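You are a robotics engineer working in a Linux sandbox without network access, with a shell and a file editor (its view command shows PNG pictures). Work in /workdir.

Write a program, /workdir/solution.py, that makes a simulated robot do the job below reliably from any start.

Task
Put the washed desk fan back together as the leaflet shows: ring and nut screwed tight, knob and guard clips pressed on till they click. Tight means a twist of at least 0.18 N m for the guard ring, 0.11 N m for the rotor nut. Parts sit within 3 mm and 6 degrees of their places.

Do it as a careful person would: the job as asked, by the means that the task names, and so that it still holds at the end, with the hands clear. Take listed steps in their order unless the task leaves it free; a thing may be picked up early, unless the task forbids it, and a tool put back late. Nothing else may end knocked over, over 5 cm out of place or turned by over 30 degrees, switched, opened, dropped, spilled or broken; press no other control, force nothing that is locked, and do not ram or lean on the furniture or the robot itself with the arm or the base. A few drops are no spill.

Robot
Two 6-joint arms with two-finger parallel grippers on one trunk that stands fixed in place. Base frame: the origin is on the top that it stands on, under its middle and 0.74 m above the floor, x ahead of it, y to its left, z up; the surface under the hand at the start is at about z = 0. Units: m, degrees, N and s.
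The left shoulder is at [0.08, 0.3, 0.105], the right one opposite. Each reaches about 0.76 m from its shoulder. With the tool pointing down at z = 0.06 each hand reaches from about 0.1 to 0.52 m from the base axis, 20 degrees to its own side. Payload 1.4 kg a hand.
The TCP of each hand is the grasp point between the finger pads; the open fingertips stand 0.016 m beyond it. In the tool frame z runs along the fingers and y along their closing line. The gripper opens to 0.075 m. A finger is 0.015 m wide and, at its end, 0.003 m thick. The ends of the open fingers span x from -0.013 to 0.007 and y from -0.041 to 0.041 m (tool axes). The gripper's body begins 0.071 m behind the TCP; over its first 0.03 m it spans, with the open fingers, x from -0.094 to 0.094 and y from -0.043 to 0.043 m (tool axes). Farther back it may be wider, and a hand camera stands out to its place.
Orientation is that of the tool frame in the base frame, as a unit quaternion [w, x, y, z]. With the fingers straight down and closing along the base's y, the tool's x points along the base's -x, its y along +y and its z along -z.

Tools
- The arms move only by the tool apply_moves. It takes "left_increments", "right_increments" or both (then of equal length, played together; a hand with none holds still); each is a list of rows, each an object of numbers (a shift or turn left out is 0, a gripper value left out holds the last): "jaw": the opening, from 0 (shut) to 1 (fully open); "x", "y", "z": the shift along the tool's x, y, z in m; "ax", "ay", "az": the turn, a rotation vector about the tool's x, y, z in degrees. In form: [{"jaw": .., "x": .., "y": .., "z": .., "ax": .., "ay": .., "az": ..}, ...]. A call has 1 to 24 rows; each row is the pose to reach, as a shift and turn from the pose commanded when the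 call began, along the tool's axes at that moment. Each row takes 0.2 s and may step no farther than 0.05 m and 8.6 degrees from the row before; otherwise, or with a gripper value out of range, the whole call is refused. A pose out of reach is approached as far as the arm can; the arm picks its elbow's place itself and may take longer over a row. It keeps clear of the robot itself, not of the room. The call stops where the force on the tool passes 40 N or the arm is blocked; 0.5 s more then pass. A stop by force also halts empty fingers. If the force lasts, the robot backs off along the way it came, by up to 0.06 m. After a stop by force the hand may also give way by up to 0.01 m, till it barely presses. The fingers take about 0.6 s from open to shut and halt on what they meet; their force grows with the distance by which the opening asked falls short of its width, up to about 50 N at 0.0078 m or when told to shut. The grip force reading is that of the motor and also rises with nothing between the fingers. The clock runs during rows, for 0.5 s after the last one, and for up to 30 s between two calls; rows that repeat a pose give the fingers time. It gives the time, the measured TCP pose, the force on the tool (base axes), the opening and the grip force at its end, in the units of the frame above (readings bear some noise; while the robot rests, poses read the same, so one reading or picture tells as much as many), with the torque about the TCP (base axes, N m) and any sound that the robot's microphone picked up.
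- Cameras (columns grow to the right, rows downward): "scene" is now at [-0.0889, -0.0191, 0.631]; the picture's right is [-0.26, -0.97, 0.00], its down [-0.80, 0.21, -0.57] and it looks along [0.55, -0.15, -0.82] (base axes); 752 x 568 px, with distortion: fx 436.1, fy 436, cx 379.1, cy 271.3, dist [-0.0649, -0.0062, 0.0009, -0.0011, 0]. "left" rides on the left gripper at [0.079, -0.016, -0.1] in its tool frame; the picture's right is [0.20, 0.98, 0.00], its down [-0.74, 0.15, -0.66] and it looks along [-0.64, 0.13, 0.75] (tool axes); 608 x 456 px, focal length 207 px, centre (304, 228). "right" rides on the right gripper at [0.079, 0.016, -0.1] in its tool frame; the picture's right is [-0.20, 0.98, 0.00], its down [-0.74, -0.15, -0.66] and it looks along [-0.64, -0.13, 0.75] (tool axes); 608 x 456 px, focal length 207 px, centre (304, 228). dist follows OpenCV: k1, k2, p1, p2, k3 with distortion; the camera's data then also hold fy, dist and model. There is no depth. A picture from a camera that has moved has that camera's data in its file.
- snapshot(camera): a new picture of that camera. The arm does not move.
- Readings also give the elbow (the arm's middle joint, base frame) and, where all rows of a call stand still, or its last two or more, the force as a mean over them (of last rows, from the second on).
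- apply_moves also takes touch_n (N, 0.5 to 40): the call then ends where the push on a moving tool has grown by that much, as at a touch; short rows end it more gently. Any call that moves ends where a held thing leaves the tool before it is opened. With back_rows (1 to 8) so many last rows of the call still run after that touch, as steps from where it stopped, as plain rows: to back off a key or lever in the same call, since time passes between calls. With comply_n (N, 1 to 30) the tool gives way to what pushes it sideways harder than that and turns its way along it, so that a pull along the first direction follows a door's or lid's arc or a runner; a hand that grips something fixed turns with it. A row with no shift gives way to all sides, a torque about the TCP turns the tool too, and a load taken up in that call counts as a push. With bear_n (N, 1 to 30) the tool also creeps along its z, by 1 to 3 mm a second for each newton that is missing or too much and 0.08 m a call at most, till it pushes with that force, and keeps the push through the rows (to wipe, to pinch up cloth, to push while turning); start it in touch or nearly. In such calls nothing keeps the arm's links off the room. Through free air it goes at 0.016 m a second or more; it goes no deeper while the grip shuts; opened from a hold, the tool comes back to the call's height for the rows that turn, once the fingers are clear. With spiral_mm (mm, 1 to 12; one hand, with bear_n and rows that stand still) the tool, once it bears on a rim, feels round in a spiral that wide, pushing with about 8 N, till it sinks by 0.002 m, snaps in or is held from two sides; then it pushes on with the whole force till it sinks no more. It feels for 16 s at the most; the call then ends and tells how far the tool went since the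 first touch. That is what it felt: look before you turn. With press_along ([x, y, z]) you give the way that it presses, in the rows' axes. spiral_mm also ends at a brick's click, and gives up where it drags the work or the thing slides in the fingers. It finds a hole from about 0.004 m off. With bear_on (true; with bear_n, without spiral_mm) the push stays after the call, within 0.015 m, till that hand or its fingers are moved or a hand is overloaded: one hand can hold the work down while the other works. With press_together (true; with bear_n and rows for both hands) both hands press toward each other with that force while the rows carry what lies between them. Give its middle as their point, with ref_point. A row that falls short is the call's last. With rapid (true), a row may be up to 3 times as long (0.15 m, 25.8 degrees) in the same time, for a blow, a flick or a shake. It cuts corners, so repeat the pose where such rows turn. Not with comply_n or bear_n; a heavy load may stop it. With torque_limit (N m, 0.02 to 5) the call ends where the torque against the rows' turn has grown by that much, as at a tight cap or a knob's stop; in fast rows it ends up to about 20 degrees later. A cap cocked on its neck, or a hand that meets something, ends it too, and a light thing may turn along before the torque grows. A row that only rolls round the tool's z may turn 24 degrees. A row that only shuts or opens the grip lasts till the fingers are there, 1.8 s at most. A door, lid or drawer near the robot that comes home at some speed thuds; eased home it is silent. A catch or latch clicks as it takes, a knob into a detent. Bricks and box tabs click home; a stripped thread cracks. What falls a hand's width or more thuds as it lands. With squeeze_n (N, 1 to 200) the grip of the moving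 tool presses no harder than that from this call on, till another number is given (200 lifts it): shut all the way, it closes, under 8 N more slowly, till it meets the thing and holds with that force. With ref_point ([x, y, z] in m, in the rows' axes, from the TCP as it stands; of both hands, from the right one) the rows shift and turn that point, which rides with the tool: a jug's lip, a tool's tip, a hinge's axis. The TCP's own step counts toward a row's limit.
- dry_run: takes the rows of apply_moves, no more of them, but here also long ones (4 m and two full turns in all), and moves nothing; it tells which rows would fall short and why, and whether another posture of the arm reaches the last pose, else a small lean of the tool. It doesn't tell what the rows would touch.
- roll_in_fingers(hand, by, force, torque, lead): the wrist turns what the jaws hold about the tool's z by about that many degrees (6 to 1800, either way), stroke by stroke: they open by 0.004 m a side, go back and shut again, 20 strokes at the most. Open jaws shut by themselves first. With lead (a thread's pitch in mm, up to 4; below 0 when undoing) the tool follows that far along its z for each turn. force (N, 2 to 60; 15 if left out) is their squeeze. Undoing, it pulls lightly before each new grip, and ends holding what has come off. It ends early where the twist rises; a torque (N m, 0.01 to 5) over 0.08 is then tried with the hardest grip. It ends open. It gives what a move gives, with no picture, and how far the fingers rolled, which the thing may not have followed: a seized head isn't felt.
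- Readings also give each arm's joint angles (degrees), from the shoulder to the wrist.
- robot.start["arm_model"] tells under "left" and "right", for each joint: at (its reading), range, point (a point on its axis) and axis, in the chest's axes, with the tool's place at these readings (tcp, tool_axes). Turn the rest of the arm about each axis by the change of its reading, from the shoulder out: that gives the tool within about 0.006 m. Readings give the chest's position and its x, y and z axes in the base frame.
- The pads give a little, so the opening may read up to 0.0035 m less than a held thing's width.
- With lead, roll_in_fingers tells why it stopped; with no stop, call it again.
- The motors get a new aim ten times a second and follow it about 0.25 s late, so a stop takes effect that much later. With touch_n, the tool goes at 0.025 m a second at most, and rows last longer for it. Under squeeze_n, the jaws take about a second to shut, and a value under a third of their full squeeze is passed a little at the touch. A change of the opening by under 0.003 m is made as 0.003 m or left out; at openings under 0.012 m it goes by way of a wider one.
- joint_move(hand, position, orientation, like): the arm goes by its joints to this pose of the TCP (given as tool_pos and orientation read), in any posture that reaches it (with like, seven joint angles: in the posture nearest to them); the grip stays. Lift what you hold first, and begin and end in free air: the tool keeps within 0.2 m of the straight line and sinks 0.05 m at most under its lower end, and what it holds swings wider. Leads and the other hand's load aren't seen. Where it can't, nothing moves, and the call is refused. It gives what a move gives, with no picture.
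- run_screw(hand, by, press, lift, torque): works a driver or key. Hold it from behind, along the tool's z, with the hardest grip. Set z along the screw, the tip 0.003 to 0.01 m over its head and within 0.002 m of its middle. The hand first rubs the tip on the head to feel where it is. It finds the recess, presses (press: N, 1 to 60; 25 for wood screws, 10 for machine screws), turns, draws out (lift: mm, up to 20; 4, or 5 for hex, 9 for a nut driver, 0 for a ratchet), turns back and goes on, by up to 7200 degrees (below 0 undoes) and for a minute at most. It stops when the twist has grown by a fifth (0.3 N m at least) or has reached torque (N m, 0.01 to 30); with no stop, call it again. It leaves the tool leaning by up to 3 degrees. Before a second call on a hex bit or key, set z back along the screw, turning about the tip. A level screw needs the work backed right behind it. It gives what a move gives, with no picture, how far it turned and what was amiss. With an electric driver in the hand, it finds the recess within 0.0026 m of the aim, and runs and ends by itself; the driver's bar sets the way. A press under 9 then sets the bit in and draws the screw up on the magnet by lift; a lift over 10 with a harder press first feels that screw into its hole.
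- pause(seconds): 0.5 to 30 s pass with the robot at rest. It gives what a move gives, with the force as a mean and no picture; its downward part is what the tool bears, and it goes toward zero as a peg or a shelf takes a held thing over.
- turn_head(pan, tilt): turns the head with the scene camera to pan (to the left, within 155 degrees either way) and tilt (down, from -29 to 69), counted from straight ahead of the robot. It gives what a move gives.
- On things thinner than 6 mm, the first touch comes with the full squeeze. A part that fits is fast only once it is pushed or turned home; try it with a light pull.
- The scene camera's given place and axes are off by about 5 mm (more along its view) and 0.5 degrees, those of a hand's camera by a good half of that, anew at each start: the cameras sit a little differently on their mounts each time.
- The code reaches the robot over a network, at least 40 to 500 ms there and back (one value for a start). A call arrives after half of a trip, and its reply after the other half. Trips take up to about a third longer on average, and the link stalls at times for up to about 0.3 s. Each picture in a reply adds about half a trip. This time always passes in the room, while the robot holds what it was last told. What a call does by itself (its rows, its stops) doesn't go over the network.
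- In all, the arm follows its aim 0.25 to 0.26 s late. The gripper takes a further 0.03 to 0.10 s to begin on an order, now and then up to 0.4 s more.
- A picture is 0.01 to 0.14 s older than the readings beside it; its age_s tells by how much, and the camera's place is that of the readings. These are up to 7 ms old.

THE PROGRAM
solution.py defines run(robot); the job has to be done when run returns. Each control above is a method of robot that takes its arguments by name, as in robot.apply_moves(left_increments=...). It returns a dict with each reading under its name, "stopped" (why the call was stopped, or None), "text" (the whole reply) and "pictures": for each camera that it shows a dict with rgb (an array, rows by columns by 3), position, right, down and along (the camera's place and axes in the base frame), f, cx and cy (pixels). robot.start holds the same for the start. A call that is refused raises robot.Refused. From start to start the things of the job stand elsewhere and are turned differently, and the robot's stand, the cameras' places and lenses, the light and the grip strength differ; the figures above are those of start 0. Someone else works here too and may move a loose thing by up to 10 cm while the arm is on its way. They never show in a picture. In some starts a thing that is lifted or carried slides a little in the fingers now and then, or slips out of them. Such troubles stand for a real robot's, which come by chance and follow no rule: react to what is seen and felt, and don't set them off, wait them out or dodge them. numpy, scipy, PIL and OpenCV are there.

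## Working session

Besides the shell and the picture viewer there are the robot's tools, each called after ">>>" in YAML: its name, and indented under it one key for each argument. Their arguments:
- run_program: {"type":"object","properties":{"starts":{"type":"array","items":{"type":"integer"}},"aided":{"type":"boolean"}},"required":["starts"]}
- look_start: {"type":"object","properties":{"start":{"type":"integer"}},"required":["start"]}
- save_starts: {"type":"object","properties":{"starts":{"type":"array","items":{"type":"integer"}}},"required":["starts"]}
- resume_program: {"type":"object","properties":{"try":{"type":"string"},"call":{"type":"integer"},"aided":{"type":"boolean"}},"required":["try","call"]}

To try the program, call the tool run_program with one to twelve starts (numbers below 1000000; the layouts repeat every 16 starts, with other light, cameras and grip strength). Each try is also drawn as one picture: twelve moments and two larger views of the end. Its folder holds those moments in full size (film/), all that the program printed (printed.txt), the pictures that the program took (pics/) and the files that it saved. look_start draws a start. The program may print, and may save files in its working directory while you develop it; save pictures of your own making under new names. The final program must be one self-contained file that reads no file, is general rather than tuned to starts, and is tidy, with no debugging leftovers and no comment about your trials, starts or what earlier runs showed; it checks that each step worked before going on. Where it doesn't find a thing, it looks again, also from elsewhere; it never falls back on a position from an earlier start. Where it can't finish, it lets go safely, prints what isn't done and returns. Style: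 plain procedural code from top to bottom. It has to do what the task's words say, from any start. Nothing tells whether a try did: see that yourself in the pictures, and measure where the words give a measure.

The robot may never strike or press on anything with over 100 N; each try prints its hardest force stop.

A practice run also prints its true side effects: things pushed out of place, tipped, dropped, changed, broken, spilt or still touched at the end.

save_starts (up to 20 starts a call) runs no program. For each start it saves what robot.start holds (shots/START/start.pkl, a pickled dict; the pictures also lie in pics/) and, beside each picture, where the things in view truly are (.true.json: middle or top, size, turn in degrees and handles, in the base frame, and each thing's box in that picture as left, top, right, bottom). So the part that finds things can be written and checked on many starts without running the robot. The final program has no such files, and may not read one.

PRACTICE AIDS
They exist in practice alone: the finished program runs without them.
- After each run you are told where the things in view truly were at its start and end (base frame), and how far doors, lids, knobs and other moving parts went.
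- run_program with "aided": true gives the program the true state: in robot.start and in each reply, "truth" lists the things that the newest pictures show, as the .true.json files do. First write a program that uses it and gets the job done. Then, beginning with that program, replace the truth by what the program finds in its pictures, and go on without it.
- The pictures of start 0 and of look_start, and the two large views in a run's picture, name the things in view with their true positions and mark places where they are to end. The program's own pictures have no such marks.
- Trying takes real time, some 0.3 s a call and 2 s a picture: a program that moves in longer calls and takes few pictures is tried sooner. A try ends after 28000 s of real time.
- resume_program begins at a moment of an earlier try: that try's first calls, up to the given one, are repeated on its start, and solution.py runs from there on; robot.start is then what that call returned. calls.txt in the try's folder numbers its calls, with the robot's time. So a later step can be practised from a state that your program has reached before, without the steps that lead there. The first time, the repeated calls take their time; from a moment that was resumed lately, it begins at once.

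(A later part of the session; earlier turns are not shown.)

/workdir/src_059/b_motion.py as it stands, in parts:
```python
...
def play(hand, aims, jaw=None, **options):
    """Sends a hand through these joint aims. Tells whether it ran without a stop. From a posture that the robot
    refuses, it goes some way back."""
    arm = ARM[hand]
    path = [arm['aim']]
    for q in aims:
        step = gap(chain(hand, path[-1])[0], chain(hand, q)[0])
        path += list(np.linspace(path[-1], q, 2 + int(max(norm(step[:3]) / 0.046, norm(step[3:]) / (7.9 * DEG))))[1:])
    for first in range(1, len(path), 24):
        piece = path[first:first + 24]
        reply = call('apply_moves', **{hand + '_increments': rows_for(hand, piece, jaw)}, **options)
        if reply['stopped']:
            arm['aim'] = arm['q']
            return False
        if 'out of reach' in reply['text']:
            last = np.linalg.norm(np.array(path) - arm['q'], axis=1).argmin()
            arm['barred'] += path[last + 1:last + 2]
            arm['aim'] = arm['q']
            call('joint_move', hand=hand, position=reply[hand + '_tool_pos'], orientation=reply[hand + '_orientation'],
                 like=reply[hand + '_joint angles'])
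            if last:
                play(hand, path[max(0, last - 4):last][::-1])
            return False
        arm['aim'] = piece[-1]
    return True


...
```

```bash
cd /workdir && ls && cmp solution.py solution_059.py && echo same && ls runs 2>/dev/null | tail -20; cat dev/seeraw.py
```

```text
dev
pics
runs
shots
solution.py
solution_052.py
solution_054.py
solution_059.py
src
src_036
src_041
src_043
src_045
src_046pre
src_047
src_048
src_049
src_052
src_054
src_059
src_old
start0
v
same
058_start282
058_start283
058_start285
058_start287
059_start265
059_start288
059_start289
059_start290
059_start291
059_start292
059_start293
059_start294
060_start295
060_start296
060_start297
060_start298
060_start299
060_start300
060_start301
060_start302
# seeraw.py RUN_START cols size call[,cx,cy,w]...: pictures of an unaided try by call number
import sys, glob, os; sys.path.insert(0,'/workdir/dev')
import numpy as np, cv2, mont
from PIL import Image
d='/workdir/runs/'+sys.argv[1].replace('_','_start'); size=int(sys.argv[3])
F=sorted(glob.glob(d+'/pics/*.png'),key=lambda f:int(os.path.basename(f).split('_')[0]))
n=[int(l.split()[0]) for l in open(d+'/calls.txt') if 'snapshot' in l]; FILES=dict(zip(n,F[len(F)-len(n):])); ims=[]
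for a in sys.argv[4:]:
    k,*c=a.split(','); f=FILES[int(k)]; im=np.array(Image.open(f).convert('RGB')); im=im if 'scene' in f else np.ascontiguousarray(im[::-1,::-1])
    im=mont.crop(im,int(c[0]),int(c[1]),int(c[2]),int(c[2]),size/int(c[2])) if c else cv2.resize(im,(size,size*3//4),interpolation=cv2.INTER_AREA)
    ims.append(mont.lab(im,k+' '+os.path.basename(f)))
mont.mont(ims,int(sys.argv[2]),'a')
```

```bash
cd /workdir && cat src/i_assembly.py
```

```text
# ---------------------------------------------------------------- assembly

SEATS = {    # above the table: where the part ends, where it rests when just put on, the tops of what it passes over
    'knob': (22, 22, [32]), 'rear guard': (105, 105, [168, 121, 108.7]), 'ring': (109, 115, [168, 121]),
    'rotor': (126, 126, [168]), 'nut': (156, 164, [167.3]), 'front guard': (153, 153, [167]), 'clip': (157, 157, [167])}
SNAPS = ('knob', 'clip')
PITCHES = {'ring': 3 * MM, 'nut': 1.25 * MM}
TIGHT = 0.5      # the twist that is read when a thread is surely tight: up to half of it is the joints' friction
BEARING = 14.    # the push on the fan while a thread is tightened
TAPS = np.array([(-0.6, 0), (-2, 0), (1, 0), (-0.6, 1.6), (-0.6, -1.6), (-3.2, 0), (2.2, 0), (-0.6, 3), (-0.6, -3)]) * MM


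def work_spot(fan):
    """A pose of the body on bare wood, clear of the loose parts and within easy reach of both hands."""
    posts = posts_of(others_of(fan))[1:]
    outline, best = at_height(base_outline(0)[::4], 0), (math.inf, fan['pose'])
    spots = [upright((x, y, 0), yaw_of(fan['pose']) + turn * DEG)
             for x in np.arange(0.22, 0.33, 0.01) for y in np.arange(-0.2, 0.2, 0.01) for turn in range(-90, 91, 10)]
    for spot in [fan['pose']] + spots:
        base = apply(spot, outline)
        beside = (np.linalg.norm(base[:, None, :2] - posts[:, :2], axis=2) - posts[:, 2]).min(initial=1.)
        under = (np.linalg.norm(spot[:2, 3] - posts[:, :2], axis=1) - posts[:, 2]).min(initial=1.)
        near, far = sorted(reach(hand, spot[:3, 3]) for hand in HANDS)
        cost = (far + 4 * max(0., 0.255 - near) + 0.8 * max(0., 0.26 - spot[0, 3])
                + 20 * max(0., 0.014 - depth_in('wood', base).min()) + 5 * max(0., 0.035 - beside) + 1.5 * max(0., 0.16 - under)
                + 5 * max(0., 0.1 - np.linalg.norm(base[:, :2], axis=1).min())
                + 0.025 * abs(wrap(yaw_of(spot) - yaw_of(fan['pose']))) + 0.02 * (spot is not fan['pose']))
        best = min(best, (cost, spot), key=lambda pair: pair[0])
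    return best[1]


def place_body(kind):
    """Carries the body by its collar, just above the table, to where both hands reach all of the fan."""
    fan = part(kind)
    need(fan is not None, 'the body is not found')
    hand = examine(fan)
    fan['pose'] = upright(fan['pose'][:3, 3] * [1, 1, 0], yaw_of(fan['pose']))
    spot = work_spot(fan)
    if spot is fan['pose']:
        return
    merit, grip, _ = choose(hand, fan, [spot], 0.035)
    need(merit > 0, 'the body is out of reach')
    take(hand, fan, grip)
    weight = np.array([0, 0, 8., 0, 0, 0])
    for goal, stride in ((raised(tool_now(hand), 0.032), 0.008), (raised(spot @ grip, 0.032), 0.012), (raised(spot @ grip, -0.002), 0.005)):
        corners = line(hand, goal)
        need(corners is not None, 'no way for the body')
        path = paced(hand, corners, stride)
        shares = np.minimum(1, np.linspace(3, 0, len(path))) if stride == 0.005 else np.ones(len(path))
        need(drive(hand, path, [share * weight for share in shares]), 'the body met something')
        carried(hand)
    let_go(hand)
    fan['pose'] = upright(fan['pose'][:3, 3] * [1, 1, 0], yaw_of(fan['pose']))
    examine(fan)


def seats_for(kind):
    """The free places for this kind of part, in the body's frame."""
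    height = SEATS[kind][0] * MM
    turn = upright((0, 0, 0), sum(yaw_of(t['seat']) for t in FITTED if t['kind'] == 'rear guard'))
    if kind == 'clip':
        seats = [turn @ pose((*pin * MM, height)) for pin in PINS]
        return [s for s in seats if all(norm(s[:3, 3] - t['seat'][:3, 3]) > 0.02 for t in FITTED)]
    return [pose((*KNOB_PIN * MM, height))] if kind == 'knob' else [turn @ pose(UP * height)]


def at_level(place, height):
    return raised(place, height - place[2, 3])


def measure(hand, eyes):
    """The held part's pose in the body's frame. The second camera tells how far the part is from the first one.
    Where the part is not seen as it was held, the search widens."""
    fan, item, guesses = part('body'), carried(hand), []
    views = find_fan([look(eye) for eye in eyes])
    fan['doubt'] = np.array([MM, MM, MM, 0.2 * DEG, 0.2 * DEG, 0.4 * DEG])
    for k, wide in enumerate((0., 1., 2., 2., 3., 3.)):
        guess, beside = held(hand, 2 * MM, 1 * MM, 1.5 * DEG), dict(fan)
        if k:
            guess['pose'] = search(views, held(hand, 2 * MM * wide, 1.3 * MM * wide, 3 * DEG * wide), others_of(item), k)['pose']
        fit(views, [guess, beside], others_of(item, fan), spans=(2.2, 1.5, 1, 0.7), sways=[RIGID, STEADY])
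        moved = norm(gap(item['pose'], guess['pose']) / ([MM] * 3 + [2 * DEG] * 3))
        guesses.append((guess['fits'] + guess['last'] - 0.025 * moved, -k, guess, beside))
        if max(guesses)[0] > (1.1 if item['shape']['folds'] else 1.45):
            break
    _, _, guess, beside = max(guesses)
    note_grip(hand, guess)
    fan['pose'] = beside['pose']
    return inv(fan['pose']) @ item['pose']


def tool_for(hand, place):
    """The tool's pose that has the held part at this place in the body's frame; a round part keeps its turn."""
    item, goal = carried(hand), part('body')['pose'] @ place
    step = gap(item['pose'], goal)
    if not item['shape']['folds']:
        step[3:] = np.cross(item['pose'][:3, 2], goal[:3, 2])
    return nudged(item['pose'], step) @ inv(item['grip'])


def line_up(hand, eyes, place, across):
    """Brings the held part, by sight, to where a dip of 5 mm takes it to this place in the body's frame."""
    item = ARM[hand]['load']
    turn = (0.6 if 'guard' in item['kind'] else 1.5) * DEG
    for count in range(5):
        now, origin = measure(hand, eyes), item['grip'][:3, 3]
        above = now[2, 3] - place[2, 3]
        miss = (part('body')['pose'] @ now)[:3, 3] + above * dip_way(hand, origin)[0] - (part('body')['pose'] @ place)[:3, 3]
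        tool = tool_for(hand, place)
        askew = norm(gap(tool_now(hand), tool)[3:])
        if 1.5 * MM < above < 8 * MM and norm(miss[:2]) < across * (1 + 0.3 * count) and askew < turn + 1.2 * DEG:
            break
        if above > 0.012 or norm(miss[:2]) > 0.008:
            need(glide(hand, raised(tool, 0.007)), f"cannot bring the {item['kind']} over its place")
        settle(hand, tool, origin, 0.6 * across, 2 * MM, turn, hover=0.005, tries=4)


def downward(hand, point, force):
    """The force and the torque at the TCP for a push down on this point. High up and off the fan's axis it slants
    inward, so that it passes through the base and does not tip the fan."""
    way = 12.5 * point[2] * (part('body')['pose'][:3, 3] - point) * [1, 1, 0] - UP
    return force * np.concatenate([way, np.cross(point - tool_now(hand)[:3, 3], way)])


def press(hand, point, first, last):
    """Pushes down on what the fingers hold, with a force that goes from the first value to the last."""
    return drive(hand, [ARM[hand]['q']] * 3, [downward(hand, point, force) for force in ((first + last) / 2, last, last)])


def level_on(kind):
    """The height under which a part has got onto its pin, shaft or collar."""
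    return (SEATS[kind][2][-1] - (4.5 if kind in SNAPS else 2)) * MM


def insert(hand, seat):
    """Takes the held part over its place and down, with the other hand's camera watching from the side."""
    item, fan = carried(hand), part('body')
    kind = item['kind']
    rest, gates = SEATS[kind][1] * MM, np.array(SEATS[kind][2]) * MM
    over = fan['pose'] @ at_level(seat, gates[0] + 0.016)
    need(travel(hand, motor_angles(hand, over @ inv(item['grip']))), f'no way over the place of the {kind}')
    carried(hand)
    radius = min(GRIPS[kind][2] / 2, 14) if kind != 'front guard' else 101
    sights = apply(fan['pose'] @ at_level(seat, gates[-1]), np.vstack([dots(radius, 0, 4), dots(radius, 18, 6)]))
    eyes = [hand, other_hand(hand) if watch(other_hand(hand), sights) else 'scene']
    for gate in gates[:-1]:
        line_up(hand, eyes, at_level(seat, gate), 2.5 * MM if gate == gates[0] else 1 * MM)
    for tap in TAPS:
        aside = rot(UP * (heading_of(tool_now(hand)) - yaw_of(fan['pose'])))[:, :2] @ (tap * (kind != 'rear guard' or 0.4))
        line_up(hand, eyes, pose(aside) @ at_level(seat, gates[-1]), 0.8 * MM)
        hover = ARM[hand]['q']
        above = carried(hand)['pose'][2, 3] - fan['pose'][2, 3] - gates[-1]
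        dip(hand, item['grip'][:3, 3], above + (0.005 if kind in SNAPS else 0.008))
        now = measure(hand, eyes)
        promising = now[2, 3] < gates[-1] - 2 * MM or norm((now - seat)[:2, 3]) < 2 * MM
        if promising and (now[2, 3] > level_on(kind) or kind == 'nut'):
            for forces in ((3, 8), (8, 13), (13, 4)) if kind in SNAPS else ((3, 8),):
                press(hand, middle_of(item), *forces)
            now = measure(hand, eyes)
        if now[2, 3] < level_on(kind) or clicked():
            break
        drive(hand, paced(hand, [ARM[hand]['q'], hover], 0.005))
    else:
        need(False, f'the {kind} does not go on')
    if now[2, 3] > rest + 2.5 * MM and kind not in SNAPS:
        glide(hand, tool_for(hand, at_level(seat, rest - 0.002)), 0.006, learn=False)
    return eyes


def clicked():
    return any(sound in NOW['heard'] for sound in ('snap', 'click'))


def holds_fast(hand):
    """Tries with a light pull whether the part in the fingers is fast."""
    q, start = ARM[hand]['q'], tool_now(hand)
    pulled = glide(hand, raised(start, 0.006), 0.004, learn=False)
    risen = tool_now(hand)[2, 3] - start[2, 3]
    drive(hand, [q] * 3)
    return pulled and risen < 0.002 and holds(hand, ARM[hand]['load'])


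def press_home(hand, again):
    """Presses harder and harder till the part clicks. A click can go unheard, so a part that is pressed again, with
    a fresh grip, may also prove itself by a pull."""
    force = 3
    while force < 34 and not clicked() and press(hand, middle_of(carried(hand)), force, force + 3):
        force += 3
    press(hand, middle_of(carried(hand)), force if clicked() else 0, 0)
    need(clicked() or again and holds_fast(hand), f"the {carried(hand)['kind']} does not click")


def is_on(item):
    """Whether a part has got onto its pin, shaft or collar."""
    if item is not NOW['stray']:
        return False
    now = inv(part('body')['pose']) @ item['pose']
    return now[2, 3] < level_on(item['kind']) and norm((now - item['seat'])[:2, 3]) < 0.008


def sits(views, item):
    """Tells whether a part is seen level on its seat, and notes how it is turned."""
    fan, seen = part('body'), dict(item, doubt=np.array([0.7 * MM, 0.7 * MM, 2.5 * MM, 1.5 * DEG, 1.5 * DEG, 2 * DEG]))
    views = find_fan(views)
    seen['pose'] = fan['pose'] @ item['seat']
    fit(views, [seen], others_of(item), sways=[RIGID] * len(views))
    now = inv(fan['pose']) @ seen['pose']
    if (seen['fits'] < 0.25 or seen['lugs'] < 0.4 and 'guard' in item['kind']
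            or abs((now - item['seat'])[2, 3]) > 3 * MM or lean_of(now) > 4 * DEG):
        return False
    item['seat'] = upright(item['seat'][:3, 3], yaw_of(now if item['kind'] in ('rear guard', 'rotor') else item['seat']))
    return True


def widest_stroke(hand, item):
    """The merit of the best stroke with which this hand can turn the part, its angle, its first heading and the tool's tilt."""
    place = part('body')['pose'] @ item['seat']
    room, strokes = room_at(hand, item, place), [(-9., 0., 0., 0.)]
    for tilt in np.radians(range(8, 41, 4)):
        count = 0
        for heading in bearing(hand, place[:3, 3]) + np.radians(range(-65, 66, 5)):
            easy = ease(hand, item, pose(place[:3, 3]) @ grip_on(item['kind'], heading, tilt), 0.045, room, BEARING) > 0.3
            count = count + 1 if easy else 0
            if count > 4:
                strokes.append(((count - 1) * 5 * DEG - 2 * tilt, (count - 1) * 5 * DEG, heading, tilt))
    return max(strokes)


def swing(hand, tools, **options):
    """Takes the tool through these poses, which lie close together."""
    corners = [ARM[hand]['q']]
    for tool in tools:
        corners.append(motor_angles(hand, tool, corners[-1]))
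        need(margin(hand, corners[-1]) > 0, 'the turn is out of reach')
    return drive(hand, paced(hand, corners, 0.03), **options)


def twist(hand):
    """The torque against a clockwise turn, with the joints' friction in it."""
    return NOW['reply'][hand + '_wrist_torque'][2]


def tighten(hand, tools):
    """Creeps through these poses till the twist stays high enough. It bears down, so that the fan does not turn along."""
    point, last, tight = apply(tool_now(hand), PINCH), 0., False
    press(hand, point, 0, BEARING)
    for tool in tools:
        q = motor_angles(hand, tool, ARM[hand]['q'])
        if tight or margin(hand, q) < 0 or not drive(hand, [q] * 2, [downward(hand, point, BEARING)] * 2):
            break
        now = twist(hand)
        last, tight = now, now > TIGHT and last > 0.7 * TIGHT
    press(hand, point, BEARING, 0)
    return tight


def screw(kind):
    """Screws a part down clockwise, stroke by stroke: briskly at first, and slowly where the seat is near."""
    fan, item = part('body'), next(t for t in FITTED if t['kind'] == kind)
    seat, rest = np.array(SEATS[kind][:2]) * MM
    whole = 2 * math.pi * math.ceil((rest - seat) / PITCHES[kind] - 0.5)
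    need(all([park(hand) for hand in HANDS]), 'an arm is in the way')
    (_, stroke, first, tilt), hand = max((widest_stroke(hand, item), hand) for hand in HANDS)
    need(stroke > 0, f'no room to turn the {kind}')

    def grip(heading, turned):
        height = rest - (rest - seat) * min(1., turned / whole) + MM
        return pose(apply(fan['pose'], UP * height)) @ grip_on(kind, heading, tilt)

    def arc(start, end, rate, step=8 * DEG):
        headings = np.linspace(start, end, 2 + int(abs(end - start) / step))[1:]
        return [grip(h, item['turned'] + rate * (start - h)) for h in headings]

    set_jaw(hand, opening_for(item))
    need(travel(hand, motor_angles(hand, raised(grip(first - stroke / 2, item['turned']), 0.045))), f'no way to the {kind}')
    find_fan([look(hand)])
    need(glide(hand, raised(grip(first - stroke / 2, item['turned']), 0.002)), f'no way down to the {kind}')
    tight, resisted = False, False
    while not tight and item['turned'] < 1.5 * whole + math.pi:
        to_go = whole - item['turned'] - 10 * DEG
        slowly = resisted or -120 * DEG < to_go < 6 * DEG
        span = min(stroke, 45 * DEG if slowly else to_go if to_go > 0 else math.pi)
        start, here = first - (stroke - span) / 2, first + wrap(heading_of(tool_now(hand)) - first)
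        need(swing(hand, arc(here, start, 0), learn=True), f'the fingers caught on the {kind}')
        settle(hand, grip(start, item['turned']), PINCH, 1 * MM, 1 * MM, 2 * DEG, tries=2)
        set_jaw(hand, 0.)
        need(holds(hand, item), f'missed the {kind}')
        before = heading_of(tool_now(hand))
        if slowly:
            tight, resisted = tighten(hand, arc(start, start - span, 1, 2.5 * DEG)), False
        else:
            resisted = not swing(hand, arc(start, start - span, 1), torque_limit=0.25) or twist(hand) > 0.3
            drive(hand, [ARM[hand]['q']] * 2)
        item['turned'] += wrap(before - heading_of(tool_now(hand)))
        set_jaw(hand, opening_for(item))
    rise(hand, 0.06)
    need(tight, f'the {kind} does not get tight')
    item['seat'] = at_level(item['seat'], seat)
    need(sits([look(hand)], item), f'the {kind} is not down on its seat')
    del item['turned']
    fan['shape'] = fan_shape()


def find_stray(item):
    """Tells whether a part that was on its way onto the fan now rests on or by its seat. Returns the views of that."""
    fan, (_, rest, gates) = part('body'), SEATS[item['kind']]
    place = apply(fan['pose'] @ item['seat'], UP * height_of(item))
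    views, guesses = find_fan(close_views(place, 0.11, 0.35)[0], [STEADY] * 3), []
    for height in (rest, *gates[-2:]):
        guess = dict(item, pose=fan['pose'] @ at_level(item['seat'], height * MM), doubt=np.array([3 * MM] * 3 + [4 * DEG] * 3))
        guess['frame'] = pose(middle_of(guess))
        fit(views, [search(views, guess, WORLD)], WORLD)
        guesses.append((guess['fits'] + guess['lugs'], -len(guesses), guess))
    item.update({key: max(guesses)[2][key] for key in ('pose', 'fits', 'lugs')})
    return views if item['fits'] > 0.45 or item['fits'] > 0.3 and item['lugs'] > 0.4 else None


def take_again(item, lift, force):
    """Takes hold of a part that rests by its seat, and lifts it clear unless it only has to be pressed. Returns the hand."""
    fan, kind, home = part('body'), item['kind'], item['home']
    WORLD.append(item)
    need(all([park(hand) for hand in HANDS]), 'an arm is in the way')
    plans = [(*choose(hand, item, [fan['pose'] @ item['seat']], lift, force), hand) for hand in HANDS]
    merit, grip, goal, hand = max(plans, key=lambda plan: plan[0])
    need(merit > 0, f'cannot get at the {kind}')
    take(hand, item, grip)
    item.update(seat=inv(fan['pose']) @ goal, home=home)
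    if kind not in SNAPS or not is_on(item):
        need(rise(hand, fan['pose'][2, 3] + (SEATS[kind][2][0] + 16) * MM - item['pose'][2, 3]), f'cannot lift the {kind}')
    return hand


def put_on(hand):
    """Puts the held part on its seat, presses it till it clicks or looks whether it sits, and lets go."""
    item = carried(hand)
    eyes = [] if is_on(item) else insert(hand, item['seat'])
    if item['kind'] in SNAPS:
        press_home(hand, again=not eyes)
    let_go(hand)
    need(item['kind'] in SNAPS or sits([look(eye) for eye in eyes], item), f"the {item['kind']} does not sit right")


def mount(kind):
    """Fetches a part and puts it on the fan. One that was left by its seat is taken from there."""
    fan, item = part('body'), NOW['stray']
    need(fan is not None, 'the fan is not found')
    fan['pose'] = upright(fan['pose'][:3, 3] * [1, 1, 0], yaw_of(fan['pose']))
    seat, rest, gates = SEATS[kind]
    lift, force = (gates[0] - seat + 20) * MM, 24 if kind in SNAPS else 8
    views = find_stray(item) if item else None
    if not views:
        NOW.update(stray=None, heard='')
        hand, goal = fetch(kind, [fan['pose'] @ s for s in seats_for(kind)], lift, force)
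        item = NOW['stray'] = carried(hand)
        item['seat'] = at_level(inv(fan['pose']) @ goal, rest * MM)
        put_on(hand)
    elif not (is_on(item) and (clicked() or kind not in SNAPS) and sits(views, item)):
        put_on(take_again(item, lift, force))
    if kind in PITCHES:
        item['turned'] = 0.
    WORLD[:], NOW['stray'] = others_of(item), None
    FITTED.append(item)
    fan['shape'] = fan_shape()
```

```bash
cd /workdir && cat runs/060_start301/printed.txt; wc -l runs/060_start301/calls.txt; tail -330 runs/060_start301/calls.txt | cut -c1-110 | awk 'NR%1==0' | grep -n "snapshot" | cut -c1-60 | head -100
```

```text
Setback: the clip does not click.
Setback: missed the clip.
Setback: missed the clip.
Setback: missed the clip.
Setback: missed the clip.
Setback: missed the clip.
Setback: missed the clip.
The fan is put together.
1196 runs/060_start301/calls.txt
11:877 1790.5 s snapshot
13:879 1793.5 s snapshot
15:881 1796.3 s snapshot
18:884 1802.1 s snapshot
20:886 1805.1 s snapshot
23:889 1809.2 s snapshot
25:891 1816.3 s snapshot
27:893 1819.7 s snapshot
29:895 1822.5 s snapshot
31:897 1825.7 s snapshot
34:900 1832.2 s snapshot
36:902 1835.6 s snapshot
38:904 1838.6 s snapshot
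41:907 1842.3 s snapshot
43:909 1844.6 s snapshot
46:912 1860.3 s snapshot
48:914 1863.9 s snapshot
53:919 1879.5 s snapshot
67:933 1904.8 s snapshot
69:935 1907.8 s snapshot
71:937 1910.8 s snapshot
74:940 1916.8 s snapshot
76:942 1919.8 s snapshot
79:945 1924.0 s snapshot
81:947 1931.1 s snapshot
83:949 1934.5 s snapshot
85:951 1937.6 s snapshot
87:953 1940.8 s snapshot
90:956 1947.5 s snapshot
92:958 1950.8 s snapshot
94:960 1953.8 s snapshot
97:963 1957.6 s snapshot
99:965 1959.8 s snapshot
102:968 1975.4 s snapshot
104:970 1979.0 s snapshot
109:975 1994.8 s snapshot
125:991 2022.7 s snapshot
127:993 2027.7 s snapshot
129:995 2031.5 s snapshot
133:999 2049.5 s snapshot
138:1004 2056.9 s snapshot
148:1014 2090.5 s snapshot
150:1016 2095.0 s snapshot
152:1018 2098.6 s snapshot
155:1021 2107.2 s snapshot
163:1029 2118.4 s snapshot
166:1032 2129.3 s snapshot
167:1033 2129.6 s snapshot
170:1036 2133.9 s snapshot
171:1037 2134.2 s snapshot
173:1039 2137.4 s snapshot
174:1040 2137.6 s snapshot
178:1044 2142.6 s snapshot
179:1045 2142.9 s snapshot
191:1057 2165.3 s snapshot
193:1059 2170.1 s snapshot
195:1061 2173.6 s snapshot
199:1065 2189.7 s snapshot
207:1073 2201.2 s snapshot
220:1086 2235.5 s snapshot
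222:1088 2239.9 s snapshot
224:1090 2243.6 s snapshot
227:1093 2252.4 s snapshot
232:1098 2259.8 s snapshot
236:1102 2274.3 s snapshot
237:1103 2274.6 s snapshot
241:1107 2280.2 s snapshot
242:1108 2280.4 s snapshot
244:1110 2283.4 s snapshot
245:1111 2283.7 s snapshot
249:1115 2288.7 s snapshot
250:1116 2288.9 s snapshot
259:1125 2310.6 s snapshot
261:1127 2315.3 s snapshot
263:1129 2318.7 s snapshot
267:1133 2334.2 s snapshot
274:1140 2344.2 s snapshot
283:1149 2363.2 s snapshot
285:1151 2367.6 s snapshot
287:1153 2371.3 s snapshot
292:1158 2390.7 s snapshot
298:1164 2399.2 s snapshot
302:1168 2413.8 s snapshot
303:1169 2414.2 s snapshot
309:1175 2422.3 s snapshot
310:1176 2422.6 s snapshot
312:1178 2425.9 s snapshot
313:1179 2426.1 s snapshot
```

```bash
cd /workdir && sed -n '/^GRIPS/,/^def put_down/p' src/h_handling.py
```

```text
GRIPS = {    # how far from the axis the part is taken, how low the fingertips go, its width there, the opening for it
    'body': (0, 110, 26, 50), 'knob': (0, 3.5, 26, 38), 'rear guard': (87.7, 35, 6.5, 24), 'ring': (0, 2.5, 43.4, 56),
    'rotor': (0, 21.5, 36, 52), 'nut': (0, 3.5, 28, 41), 'front guard': (0, 35.5, 44, 62), 'clip': (0, 4, 14.2, 26)}
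HEADINGS = np.arange(0, 360, 10)


def opening_for(item):
    return GRIPS[item['kind']][3] * MM


def pinch_at(point, lowest, heading, tilt):
    """The tool's pose with the pads over this point and the fingertips' lower corners this high above it."""
    axes = hand_axes(heading, tilt)
    return pose(point + UP * (lowest + 6 * MM * (math.cos(tilt) + abs(math.sin(tilt)))) - axes @ PINCH, axes)


def grip_on(kind, heading, tilt):
    """The tool's pose in the part's frame. An off-centre grip closes along the radius."""
    radius, lowest = np.array(GRIPS[kind][:2]) * MM
    return pinch_at(radius * hand_axes(heading, tilt)[:, 1], lowest, heading, tilt)


def room_at(hand, item, place):
    """The surroundings for handling the part at this place, without what it stands on and what goes into it."""
    posts, others = surroundings(hand, [item])
    within = np.linalg.norm(posts[:, :2] - place[:2, 3], axis=1) + posts[:, 2] < GRIPS[item['kind']][2] * MM / 2 + MM
    return posts[~within & (posts[:, 3] > place[2, 3] + 4.5 * MM)], others


def ease(hand, item, tool, lift, room, force=0.):
    """How easily the hand works at this pose and above it, pushing down with the force: 1 at best; below zero, not at all."""
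    aside = abs(wrap(heading_of(tool) - bearing(hand, tool[:3, 3])))
    low = motor_angles(hand, tool) if aside < 105 * DEG else None
    high = motor_angles(hand, raised(tool, lift), low) if margin(hand, low) > 2 * DEG else None
    if margin(hand, high) < 2 * DEG or force and margin(hand, low - force * jacobian(hand, low)[2] / STIFF) < 1.5 * DEG:
        return -1.
    free = min(clearance(arm_balls(hand, q, hand_balls(hand, opening_for(item))), *room, floor=-1.) for q in (low, high))
    return min(free / 0.012, margin(hand, low) / (10 * DEG), margin(hand, high) / (6 * DEG), 1.) * (1 - 0.07 * aside)


def off_rims(hand, item, tool):
    """Shifts a grip a little if that keeps the closing fingers off a tray's rim. Returns how well, 1 at best, and the pose."""
    balls = np.vstack([hand_balls(hand, opening) for opening in np.linspace(GRIPS[item['kind']][2] * MM, opening_for(item), 3)])
    balls = np.c_[apply(tool, balls[:, :3]), balls[:, 3]]
    balls = balls[balls[:, 2] - balls[:, 3] < RIM + 4 * MM]
    ahead, options = np.cross(tool[:3, 1], UP), []
    for along, up in [(along, up) for up in (0, 2.5, 4.5) for along in (0, 2.5, -2.5)]:
        shift = (along * ahead + up * UP) * MM
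        room = (post_room(balls + [*shift, 0], FLOOR['rims']) - balls[:, 3]).min(initial=1.)
        options.append((min(1., (room + 1.5 * MM) / (4.5 * MM)) * (1 - 0.06 * abs(along) - 0.17 * up), -len(options), shift))
        if options[0][0] >= 1:
            break
    merit, _, shift = max(options)
    return merit, pose(shift) @ tool


def pick_ease(hand, item, tool, room):
    """How easily the part is picked up with the tool about here, and the grip for that. A way that came to nothing
    counts less."""
    merit = ease(hand, item, tool, 0.04, room)
    free, tool = off_rims(hand, item, tool) if merit > 0 else (merit, tool)
    tries = sum(h == hand and norm(gap(t, tool) / np.repeat([0.03, 35 * DEG], 3)) < 1 for h, t in NOW['tried'])
    return min(merit, free) * 0.8 ** min(tries, 4), inv(item['pose']) @ tool


def choose(hand, item, goals, lift, force=0.):
    """The easiest way to take the part to one of the goals: its merit, the grip, and the goal, turned as need be."""
    kind, period = item['kind'], 360 // (item['shape']['folds'] or len(HEADINGS))
    headings = HEADINGS[np.abs(wrap(HEADINGS, 90)) <= 20] if GRIPS[kind][0] else HEADINGS
    rooms = [room_at(hand, item, place) for place in [item['pose'], *goals]]
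    best = -1., None, None
    for tilt in sorted(range(-36, 45, 4), key=lambda t: abs(t - 15)):
        if best[0] > 0.95 - 0.004 * abs(tilt - 15):
            break
        tools = [grip_on(kind, a * DEG, tilt * DEG) for a in headings]
        picks, grips = zip(*[pick_ease(hand, item, item['pose'] @ tool, rooms[0]) for tool in tools])
        picks = np.array(picks)
        for goal, room in zip(goals, rooms[1:]) if picks.max() > 0 else ():
            puts = np.array([ease(hand, item, goal @ tool, lift, room, force) for tool in tools])
            merits = np.where((headings[:, None] - headings) % period == 0,
                              0.8 * np.minimum(picks[:, None], puts) + 0.1 * (picks[:, None] + puts), -1.)
            i, k = np.unravel_index(merits.argmax(), merits.shape)
            merit = merits[i, k] * (1.1 - 0.4 * reach(hand, goal[:3, 3]) - 0.004 * abs(tilt - 15))
            if min(picks[i], puts[k]) > 0 and merit > best[0]:
                best = merit, grips[i], goal @ upright((0, 0, 0), (headings[k] - headings[i]) * DEG)
    return best


# ---------------------------------------------------------------- handling

def holds(hand, item):
    width = GRIPS[item['kind']][2]
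    return 0.8 * width - 2 < finger_gap(hand) / MM < width + 0.8


def carried(hand):
    """The part in this hand, with its pose brought up to date."""
    item = ARM[hand]['load']
    need(holds(hand, item), f"the {item['kind']} has left the fingers")
    item['pose'] = tool_now(hand) @ item['grip']
    return item


def rise(hand, height):
    for share in (1., 0.7, 0.4):
        if line(hand, raised(tool_now(hand), share * height)) is not None:
            return glide(hand, raised(tool_now(hand), share * height), learn=False)


def take(hand, item, grip):
    """Looks once more from just above the part, then shuts the fingers on it."""
    kind = item['kind']
    NOW['tried'].append((hand, item['pose'] @ grip))
    set_jaw(hand, opening_for(item))
    need(travel(hand, motor_angles(hand, raised(item['pose'] @ grip, 0.035))), f'no way to the {kind}')
    views, guesses = [look(hand)], []
    for k, across in enumerate((2 * MM, 4 * MM)):
        guess = dict(item, doubt=np.array([across, across, 0.5 * MM, 0.3 * DEG, 0.3 * DEG, 1 * DEG]))
        fit(views, [search(views, guess, others_of(item)) if k else guess], others_of(item))
        guesses.append((guess['fits'] - 0.08 * k, -k, guess))
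        if guess['fits'] > 0.75 * item['fits']:
            break
    need(max(guesses)[0] > 0.45 * item['fits'], f'the {kind} has been moved')
    item.update(max(guesses)[2])
    tool = item['pose'] @ grip
    need(glide(hand, raised(tool, 0.003)), f'no way down to the {kind}')
    settle(hand, tool, PINCH, 0.8 * MM, 0.8 * MM, tries=5)
    set_jaw(hand, 0.)
    need(holds(hand, item), f'missed the {kind}')
    item.update(home=item['pose'], grip=inv(tool_now(hand)) @ item['pose'])
    if not GRIPS[kind][0]:
        axis = item['grip'][:3, 2]
        item['grip'][:3, :3] = rot(np.cross(axis, axis * [1, 0, 1])) @ item['grip'][:3, :3]
    item['grip'][1, 3] -= apply(item['grip'] @ grip, PINCH)[1] if GRIPS[kind][0] else apply(item['grip'], UP * height_of(item) / 2)[1]
    ARM[hand]['load'] = item


def held(hand, far, across, turn):
    """A copy of the held part, with its doubt along and across its camera's line of sight, and about the closing line.
    What is held by its hub may also have spun."""
    item, tool = ARM[hand]['load'], tool_now(hand)
    by_rim = GRIPS[item['kind']][0] > 0
    sight = (PINCH if by_rim else apply(inv(tool), middle_of(item))) - ARM[hand]['camera'][:3, 3]
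    wobble = (2.5 if by_rim else 0.5) * DEG
    return dict(item, frame=tool @ pose(PINCH, rot([0, math.atan2(sight[0], sight[2]), 0])),
                doubt=np.array([across, 0.4 * MM, far, wobble, turn, wobble]), spin=1.6 * turn * (item['kind'] == 'rotor'))


def note_grip(hand, seen):
    item = ARM[hand]['load']
    item.update(fits=seen['fits'], last=seen['last'])
    need(item['fits'] > 0.25, f"cannot make out the {item['kind']} in the fingers")
    item.update(pose=seen['pose'], grip=inv(tool_now(hand)) @ seen['pose'])


def see_load(hand, view):
    """Finds how the part sits in the fingers, searching more widely where it has slid. The hand's own camera can
    hardly tell how far off the part is, so that stays as it was."""
    item, guesses = carried(hand), []
    for k, wide in enumerate((1., 1., 2., 2., 2., 3., 3.)):
        guess = held(hand, 0.3 * MM, 2 * MM * wide, 2.5 * DEG * wide)
        if k:
            search([view], guess, others_of(item), k)
        fit([view], [guess], others_of(item), spans=(4, 3, 2.2, 1.5, 1, 0.7), sways=[RIGID])
        guesses.append((guess['fits'] - 0.05 * min(k, 2), -k, guess))
        if guess['fits'] > 0.65 - 0.05 * min(k, 2):
            break
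    note_grip(hand, max(guesses)[2])


def pick_up(hand, item, grip):
    take(hand, item, grip)
    need(rise(hand, 0.04), f"cannot lift the {item['kind']}")
    see_load(hand, look(hand))


def let_go(hand):
    item = carried(hand)
    drive(hand, [ARM[hand]['q']] * 2)
    set_jaw(hand, opening_for(item))
    ARM[hand]['load'] = None
    rise(hand, 0.06)


def underside(item, place):
    return min(apply(place, s['points'])[:, 2].min() for s in item['shape']['solids'])


def grounded(item, grip, tool):
    """The tool's pose straight above or below this one at which the part, or else the fingertips, meet the table."""
    lowest = min(underside(item, tool @ grip), apply(tool, [(-0.007, 0, 0.016), (0.007, 0, 0.016)])[:, 2].min())
    return raised(tool, floor_height((tool @ grip)[:3, 3]) - lowest)


def put_down(hand, tools):
```

```bash
cd /workdir && sed -n '745,880p' runs/060_start301/calls.txt | cut -c1-120 | awk '{printf "%s | ", $0} END {print ""}' | sed 's/apply_moves/m/g' | fold -w 220 | head -40
```

```text
745 1504.4 s m | 746 1506.0 s turn_head | 747 1506.2 s snapshot | 748 1508.3 s turn_head | 749 1508.6 s snapshot | 750 1523.5 s m | 751 1524.9 s m | 752 1525.1 s snapshot | 753 1528.6 s m | 754 1528.7 s snapshot | 755 15
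35.4 s m | 756 1536.3 s m | 757 1539.3 s m | 758 1544.5 s m | 759 1544.6 s snapshot | 760 1547.1 s m | 761 1548.4 s m | 762 1549.7 s m | 763 1550.8 s m | 764 1552.0 s m | 765 1554.5 s m | 766 1555.6 s m | 767 1556.7 s m 
| 768 1561.9 s m | 769 1566.0 s m | 770 1566.2 s snapshot | 771 1569.0 s m | 772 1569.2 s snapshot | 773 1572.1 s m | 774 1572.3 s snapshot | 775 1574.7 s m | 776 1578.1 s m | 777 1578.3 s snapshot | 778 1581.1 s m | 779
 1581.2 s snapshot | 780 1583.7 s m | 781 1585.5 s turn_head | 782 1585.6 s snapshot | 783 1592.6 s m | 784 1592.7 s snapshot | 785 1596.0 s m | 786 1596.2 s snapshot | 787 1599.0 s m | 788 1599.1 s snapshot | 789 1602.2
 s m | 790 1602.4 s snapshot | 791 1604.6 s m | 792 1608.8 s m | 793 1608.9 s snapshot | 794 1612.2 s m | 795 1612.3 s snapshot | 796 1615.2 s m | 797 1615.3 s snapshot | 798 1617.4 s m | 799 1618.9 s turn_head | 800 161
9.1 s snapshot | 801 1621.2 s turn_head | 802 1621.3 s snapshot | 803 1635.3 s m | 804 1636.8 s m | 805 1636.9 s snapshot | 806 1640.4 s m | 807 1640.5 s snapshot | 808 1647.2 s m | 809 1648.1 s m | 810 1650.9 s m | 811 
1656.0 s m | 812 1656.2 s snapshot | 813 1658.7 s m | 814 1660.0 s m | 815 1661.3 s m | 816 1662.5 s m | 817 1663.7 s m | 818 1664.9 s m | 819 1667.4 s m | 820 1668.5 s m | 821 1669.5 s m | 822 1674.7 s m | 823 1678.9 s 
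m | 824 1679.0 s snapshot | 825 1681.8 s m | 826 1682.1 s snapshot | 827 1684.9 s m | 828 1685.1 s snapshot | 829 1687.6 s m | 830 1690.9 s m | 831 1691.1 s snapshot | 832 1693.9 s m | 833 1694.1 s snapshot | 834 1696.3 
s m | 835 1697.9 s turn_head | 836 1698.1 s snapshot | 837 1705.0 s m | 838 1705.2 s snapshot | 839 1708.4 s m | 840 1708.6 s snapshot | 841 1711.4 s m | 842 1711.8 s snapshot | 843 1714.8 s m | 844 1715.0 s snapshot | 8
45 1717.2 s m | 846 1721.4 s m | 847 1721.6 s snapshot | 848 1724.8 s m | 849 1725.0 s snapshot | 850 1727.8 s m | 851 1728.0 s snapshot | 852 1730.0 s m | 853 1731.6 s turn_head | 854 1731.8 s snapshot | 855 1733.8 s tu
rn_head | 856 1734.0 s snapshot | 857 1748.1 s m | 858 1749.5 s m | 859 1749.7 s snapshot | 860 1753.2 s m | 861 1753.4 s snapshot | 862 1760.0 s m | 863 1760.8 s m | 864 1763.7 s m | 865 1768.8 s m | 866 1769.0 s snapsh
ot | 867 1771.5 s m | 868 1772.8 s m | 869 1774.0 s m | 870 1775.1 s m | 871 1776.4 s m | 872 1778.8 s m | 873 1779.9 s m | 874 1781.0 s m | 875 1786.2 s m | 876 1790.4 s m | 877 1790.5 s snapshot | 878 1793.4 s m | 879 
1793.5 s snapshot | 880 1796.2 s m | 
```

```bash
cd /workdir && sed -n '640,760p' runs/060_start301/calls.txt | cut -c1-120 | awk '{printf "%s | ", $0} END {print ""}' | sed 's/apply_moves/m/g' | fold -w 220 | head -40; python3 dev/seeraw.py 060_301 4 400 759 812 866 919 975 1004 1029 1073 1098 1140 1164 1168
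```

```text
640 1281.9 s snapshot | 641 1284.0 s turn_head | 642 1284.2 s snapshot | 643 1298.0 s m | 644 1299.6 s m | 645 1299.8 s snapshot | 646 1303.2 s m | 647 1303.4 s snapshot | 648 1310.1 s m | 649 1311.0 s m | 650 1313.5 s m
 | 651 1318.7 s m | 652 1318.8 s snapshot | 653 1321.3 s m | 654 1322.6 s m | 655 1323.9 s m | 656 1324.9 s m | 657 1326.4 s m | 658 1328.9 s m | 659 1330.0 s m | 660 1331.0 s m | 661 1336.0 s m | 662 1340.2 s m | 663 13
40.4 s snapshot | 664 1343.2 s m | 665 1343.4 s snapshot | 666 1346.2 s m | 667 1346.4 s snapshot | 668 1348.6 s m | 669 1352.0 s m | 670 1352.1 s snapshot | 671 1355.0 s m | 672 1355.2 s snapshot | 673 1357.6 s m | 674 
1359.2 s turn_head | 675 1359.3 s snapshot | 676 1366.3 s m | 677 1366.5 s snapshot | 678 1369.7 s m | 679 1369.9 s snapshot | 680 1372.7 s m | 681 1372.9 s snapshot | 682 1375.9 s m | 683 1376.2 s snapshot | 684 1378.4 
s m | 685 1382.5 s m | 686 1382.7 s snapshot | 687 1385.9 s m | 688 1386.1 s snapshot | 689 1388.9 s m | 690 1389.1 s snapshot | 691 1391.1 s m | 692 1392.7 s turn_head | 693 1392.9 s snapshot | 694 1395.0 s turn_head | 
695 1395.2 s snapshot | 696 1409.2 s m | 697 1410.7 s m | 698 1410.9 s snapshot | 699 1414.5 s m | 700 1414.7 s snapshot | 701 1421.3 s m | 702 1422.2 s m | 703 1425.0 s m | 704 1430.3 s m | 705 1430.4 s snapshot | 706 1
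432.9 s m | 707 1434.3 s m | 708 1435.8 s m | 709 1437.1 s m | 710 1438.2 s m | 711 1439.4 s m | 712 1441.9 s m | 713 1443.0 s m | 714 1444.0 s m | 715 1449.2 s m | 716 1453.5 s m | 717 1453.6 s snapshot | 718 1456.5 s m
 | 719 1456.7 s snapshot | 720 1459.5 s m | 721 1459.7 s snapshot | 722 1462.1 s m | 723 1465.4 s m | 724 1465.6 s snapshot | 725 1468.4 s m | 726 1468.6 s snapshot | 727 1471.0 s m | 728 1472.6 s turn_head | 729 1472.7 
s snapshot | 730 1479.8 s m | 731 1480.0 s snapshot | 732 1483.3 s m | 733 1483.5 s snapshot | 734 1486.1 s m | 735 1486.3 s snapshot | 736 1489.4 s m | 737 1489.5 s snapshot | 738 1491.7 s m | 739 1495.9 s m | 740 1496.
0 s snapshot | 741 1499.2 s m | 742 1499.4 s snapshot | 743 1502.3 s m | 744 1502.4 s snapshot | 745 1504.4 s m | 746 1506.0 s turn_head | 747 1506.2 s snapshot | 748 1508.3 s turn_head | 749 1508.6 s snapshot | 750 1523
.5 s m | 751 1524.9 s m | 752 1525.1 s snapshot | 753 1528.6 s m | 754 1528.7 s snapshot | 755 1535.4 s m | 756 1536.3 s m | 757 1539.3 s m | 758 1544.5 s m | 759 1544.6 s snapshot | 760 1547.1 s m | 
```

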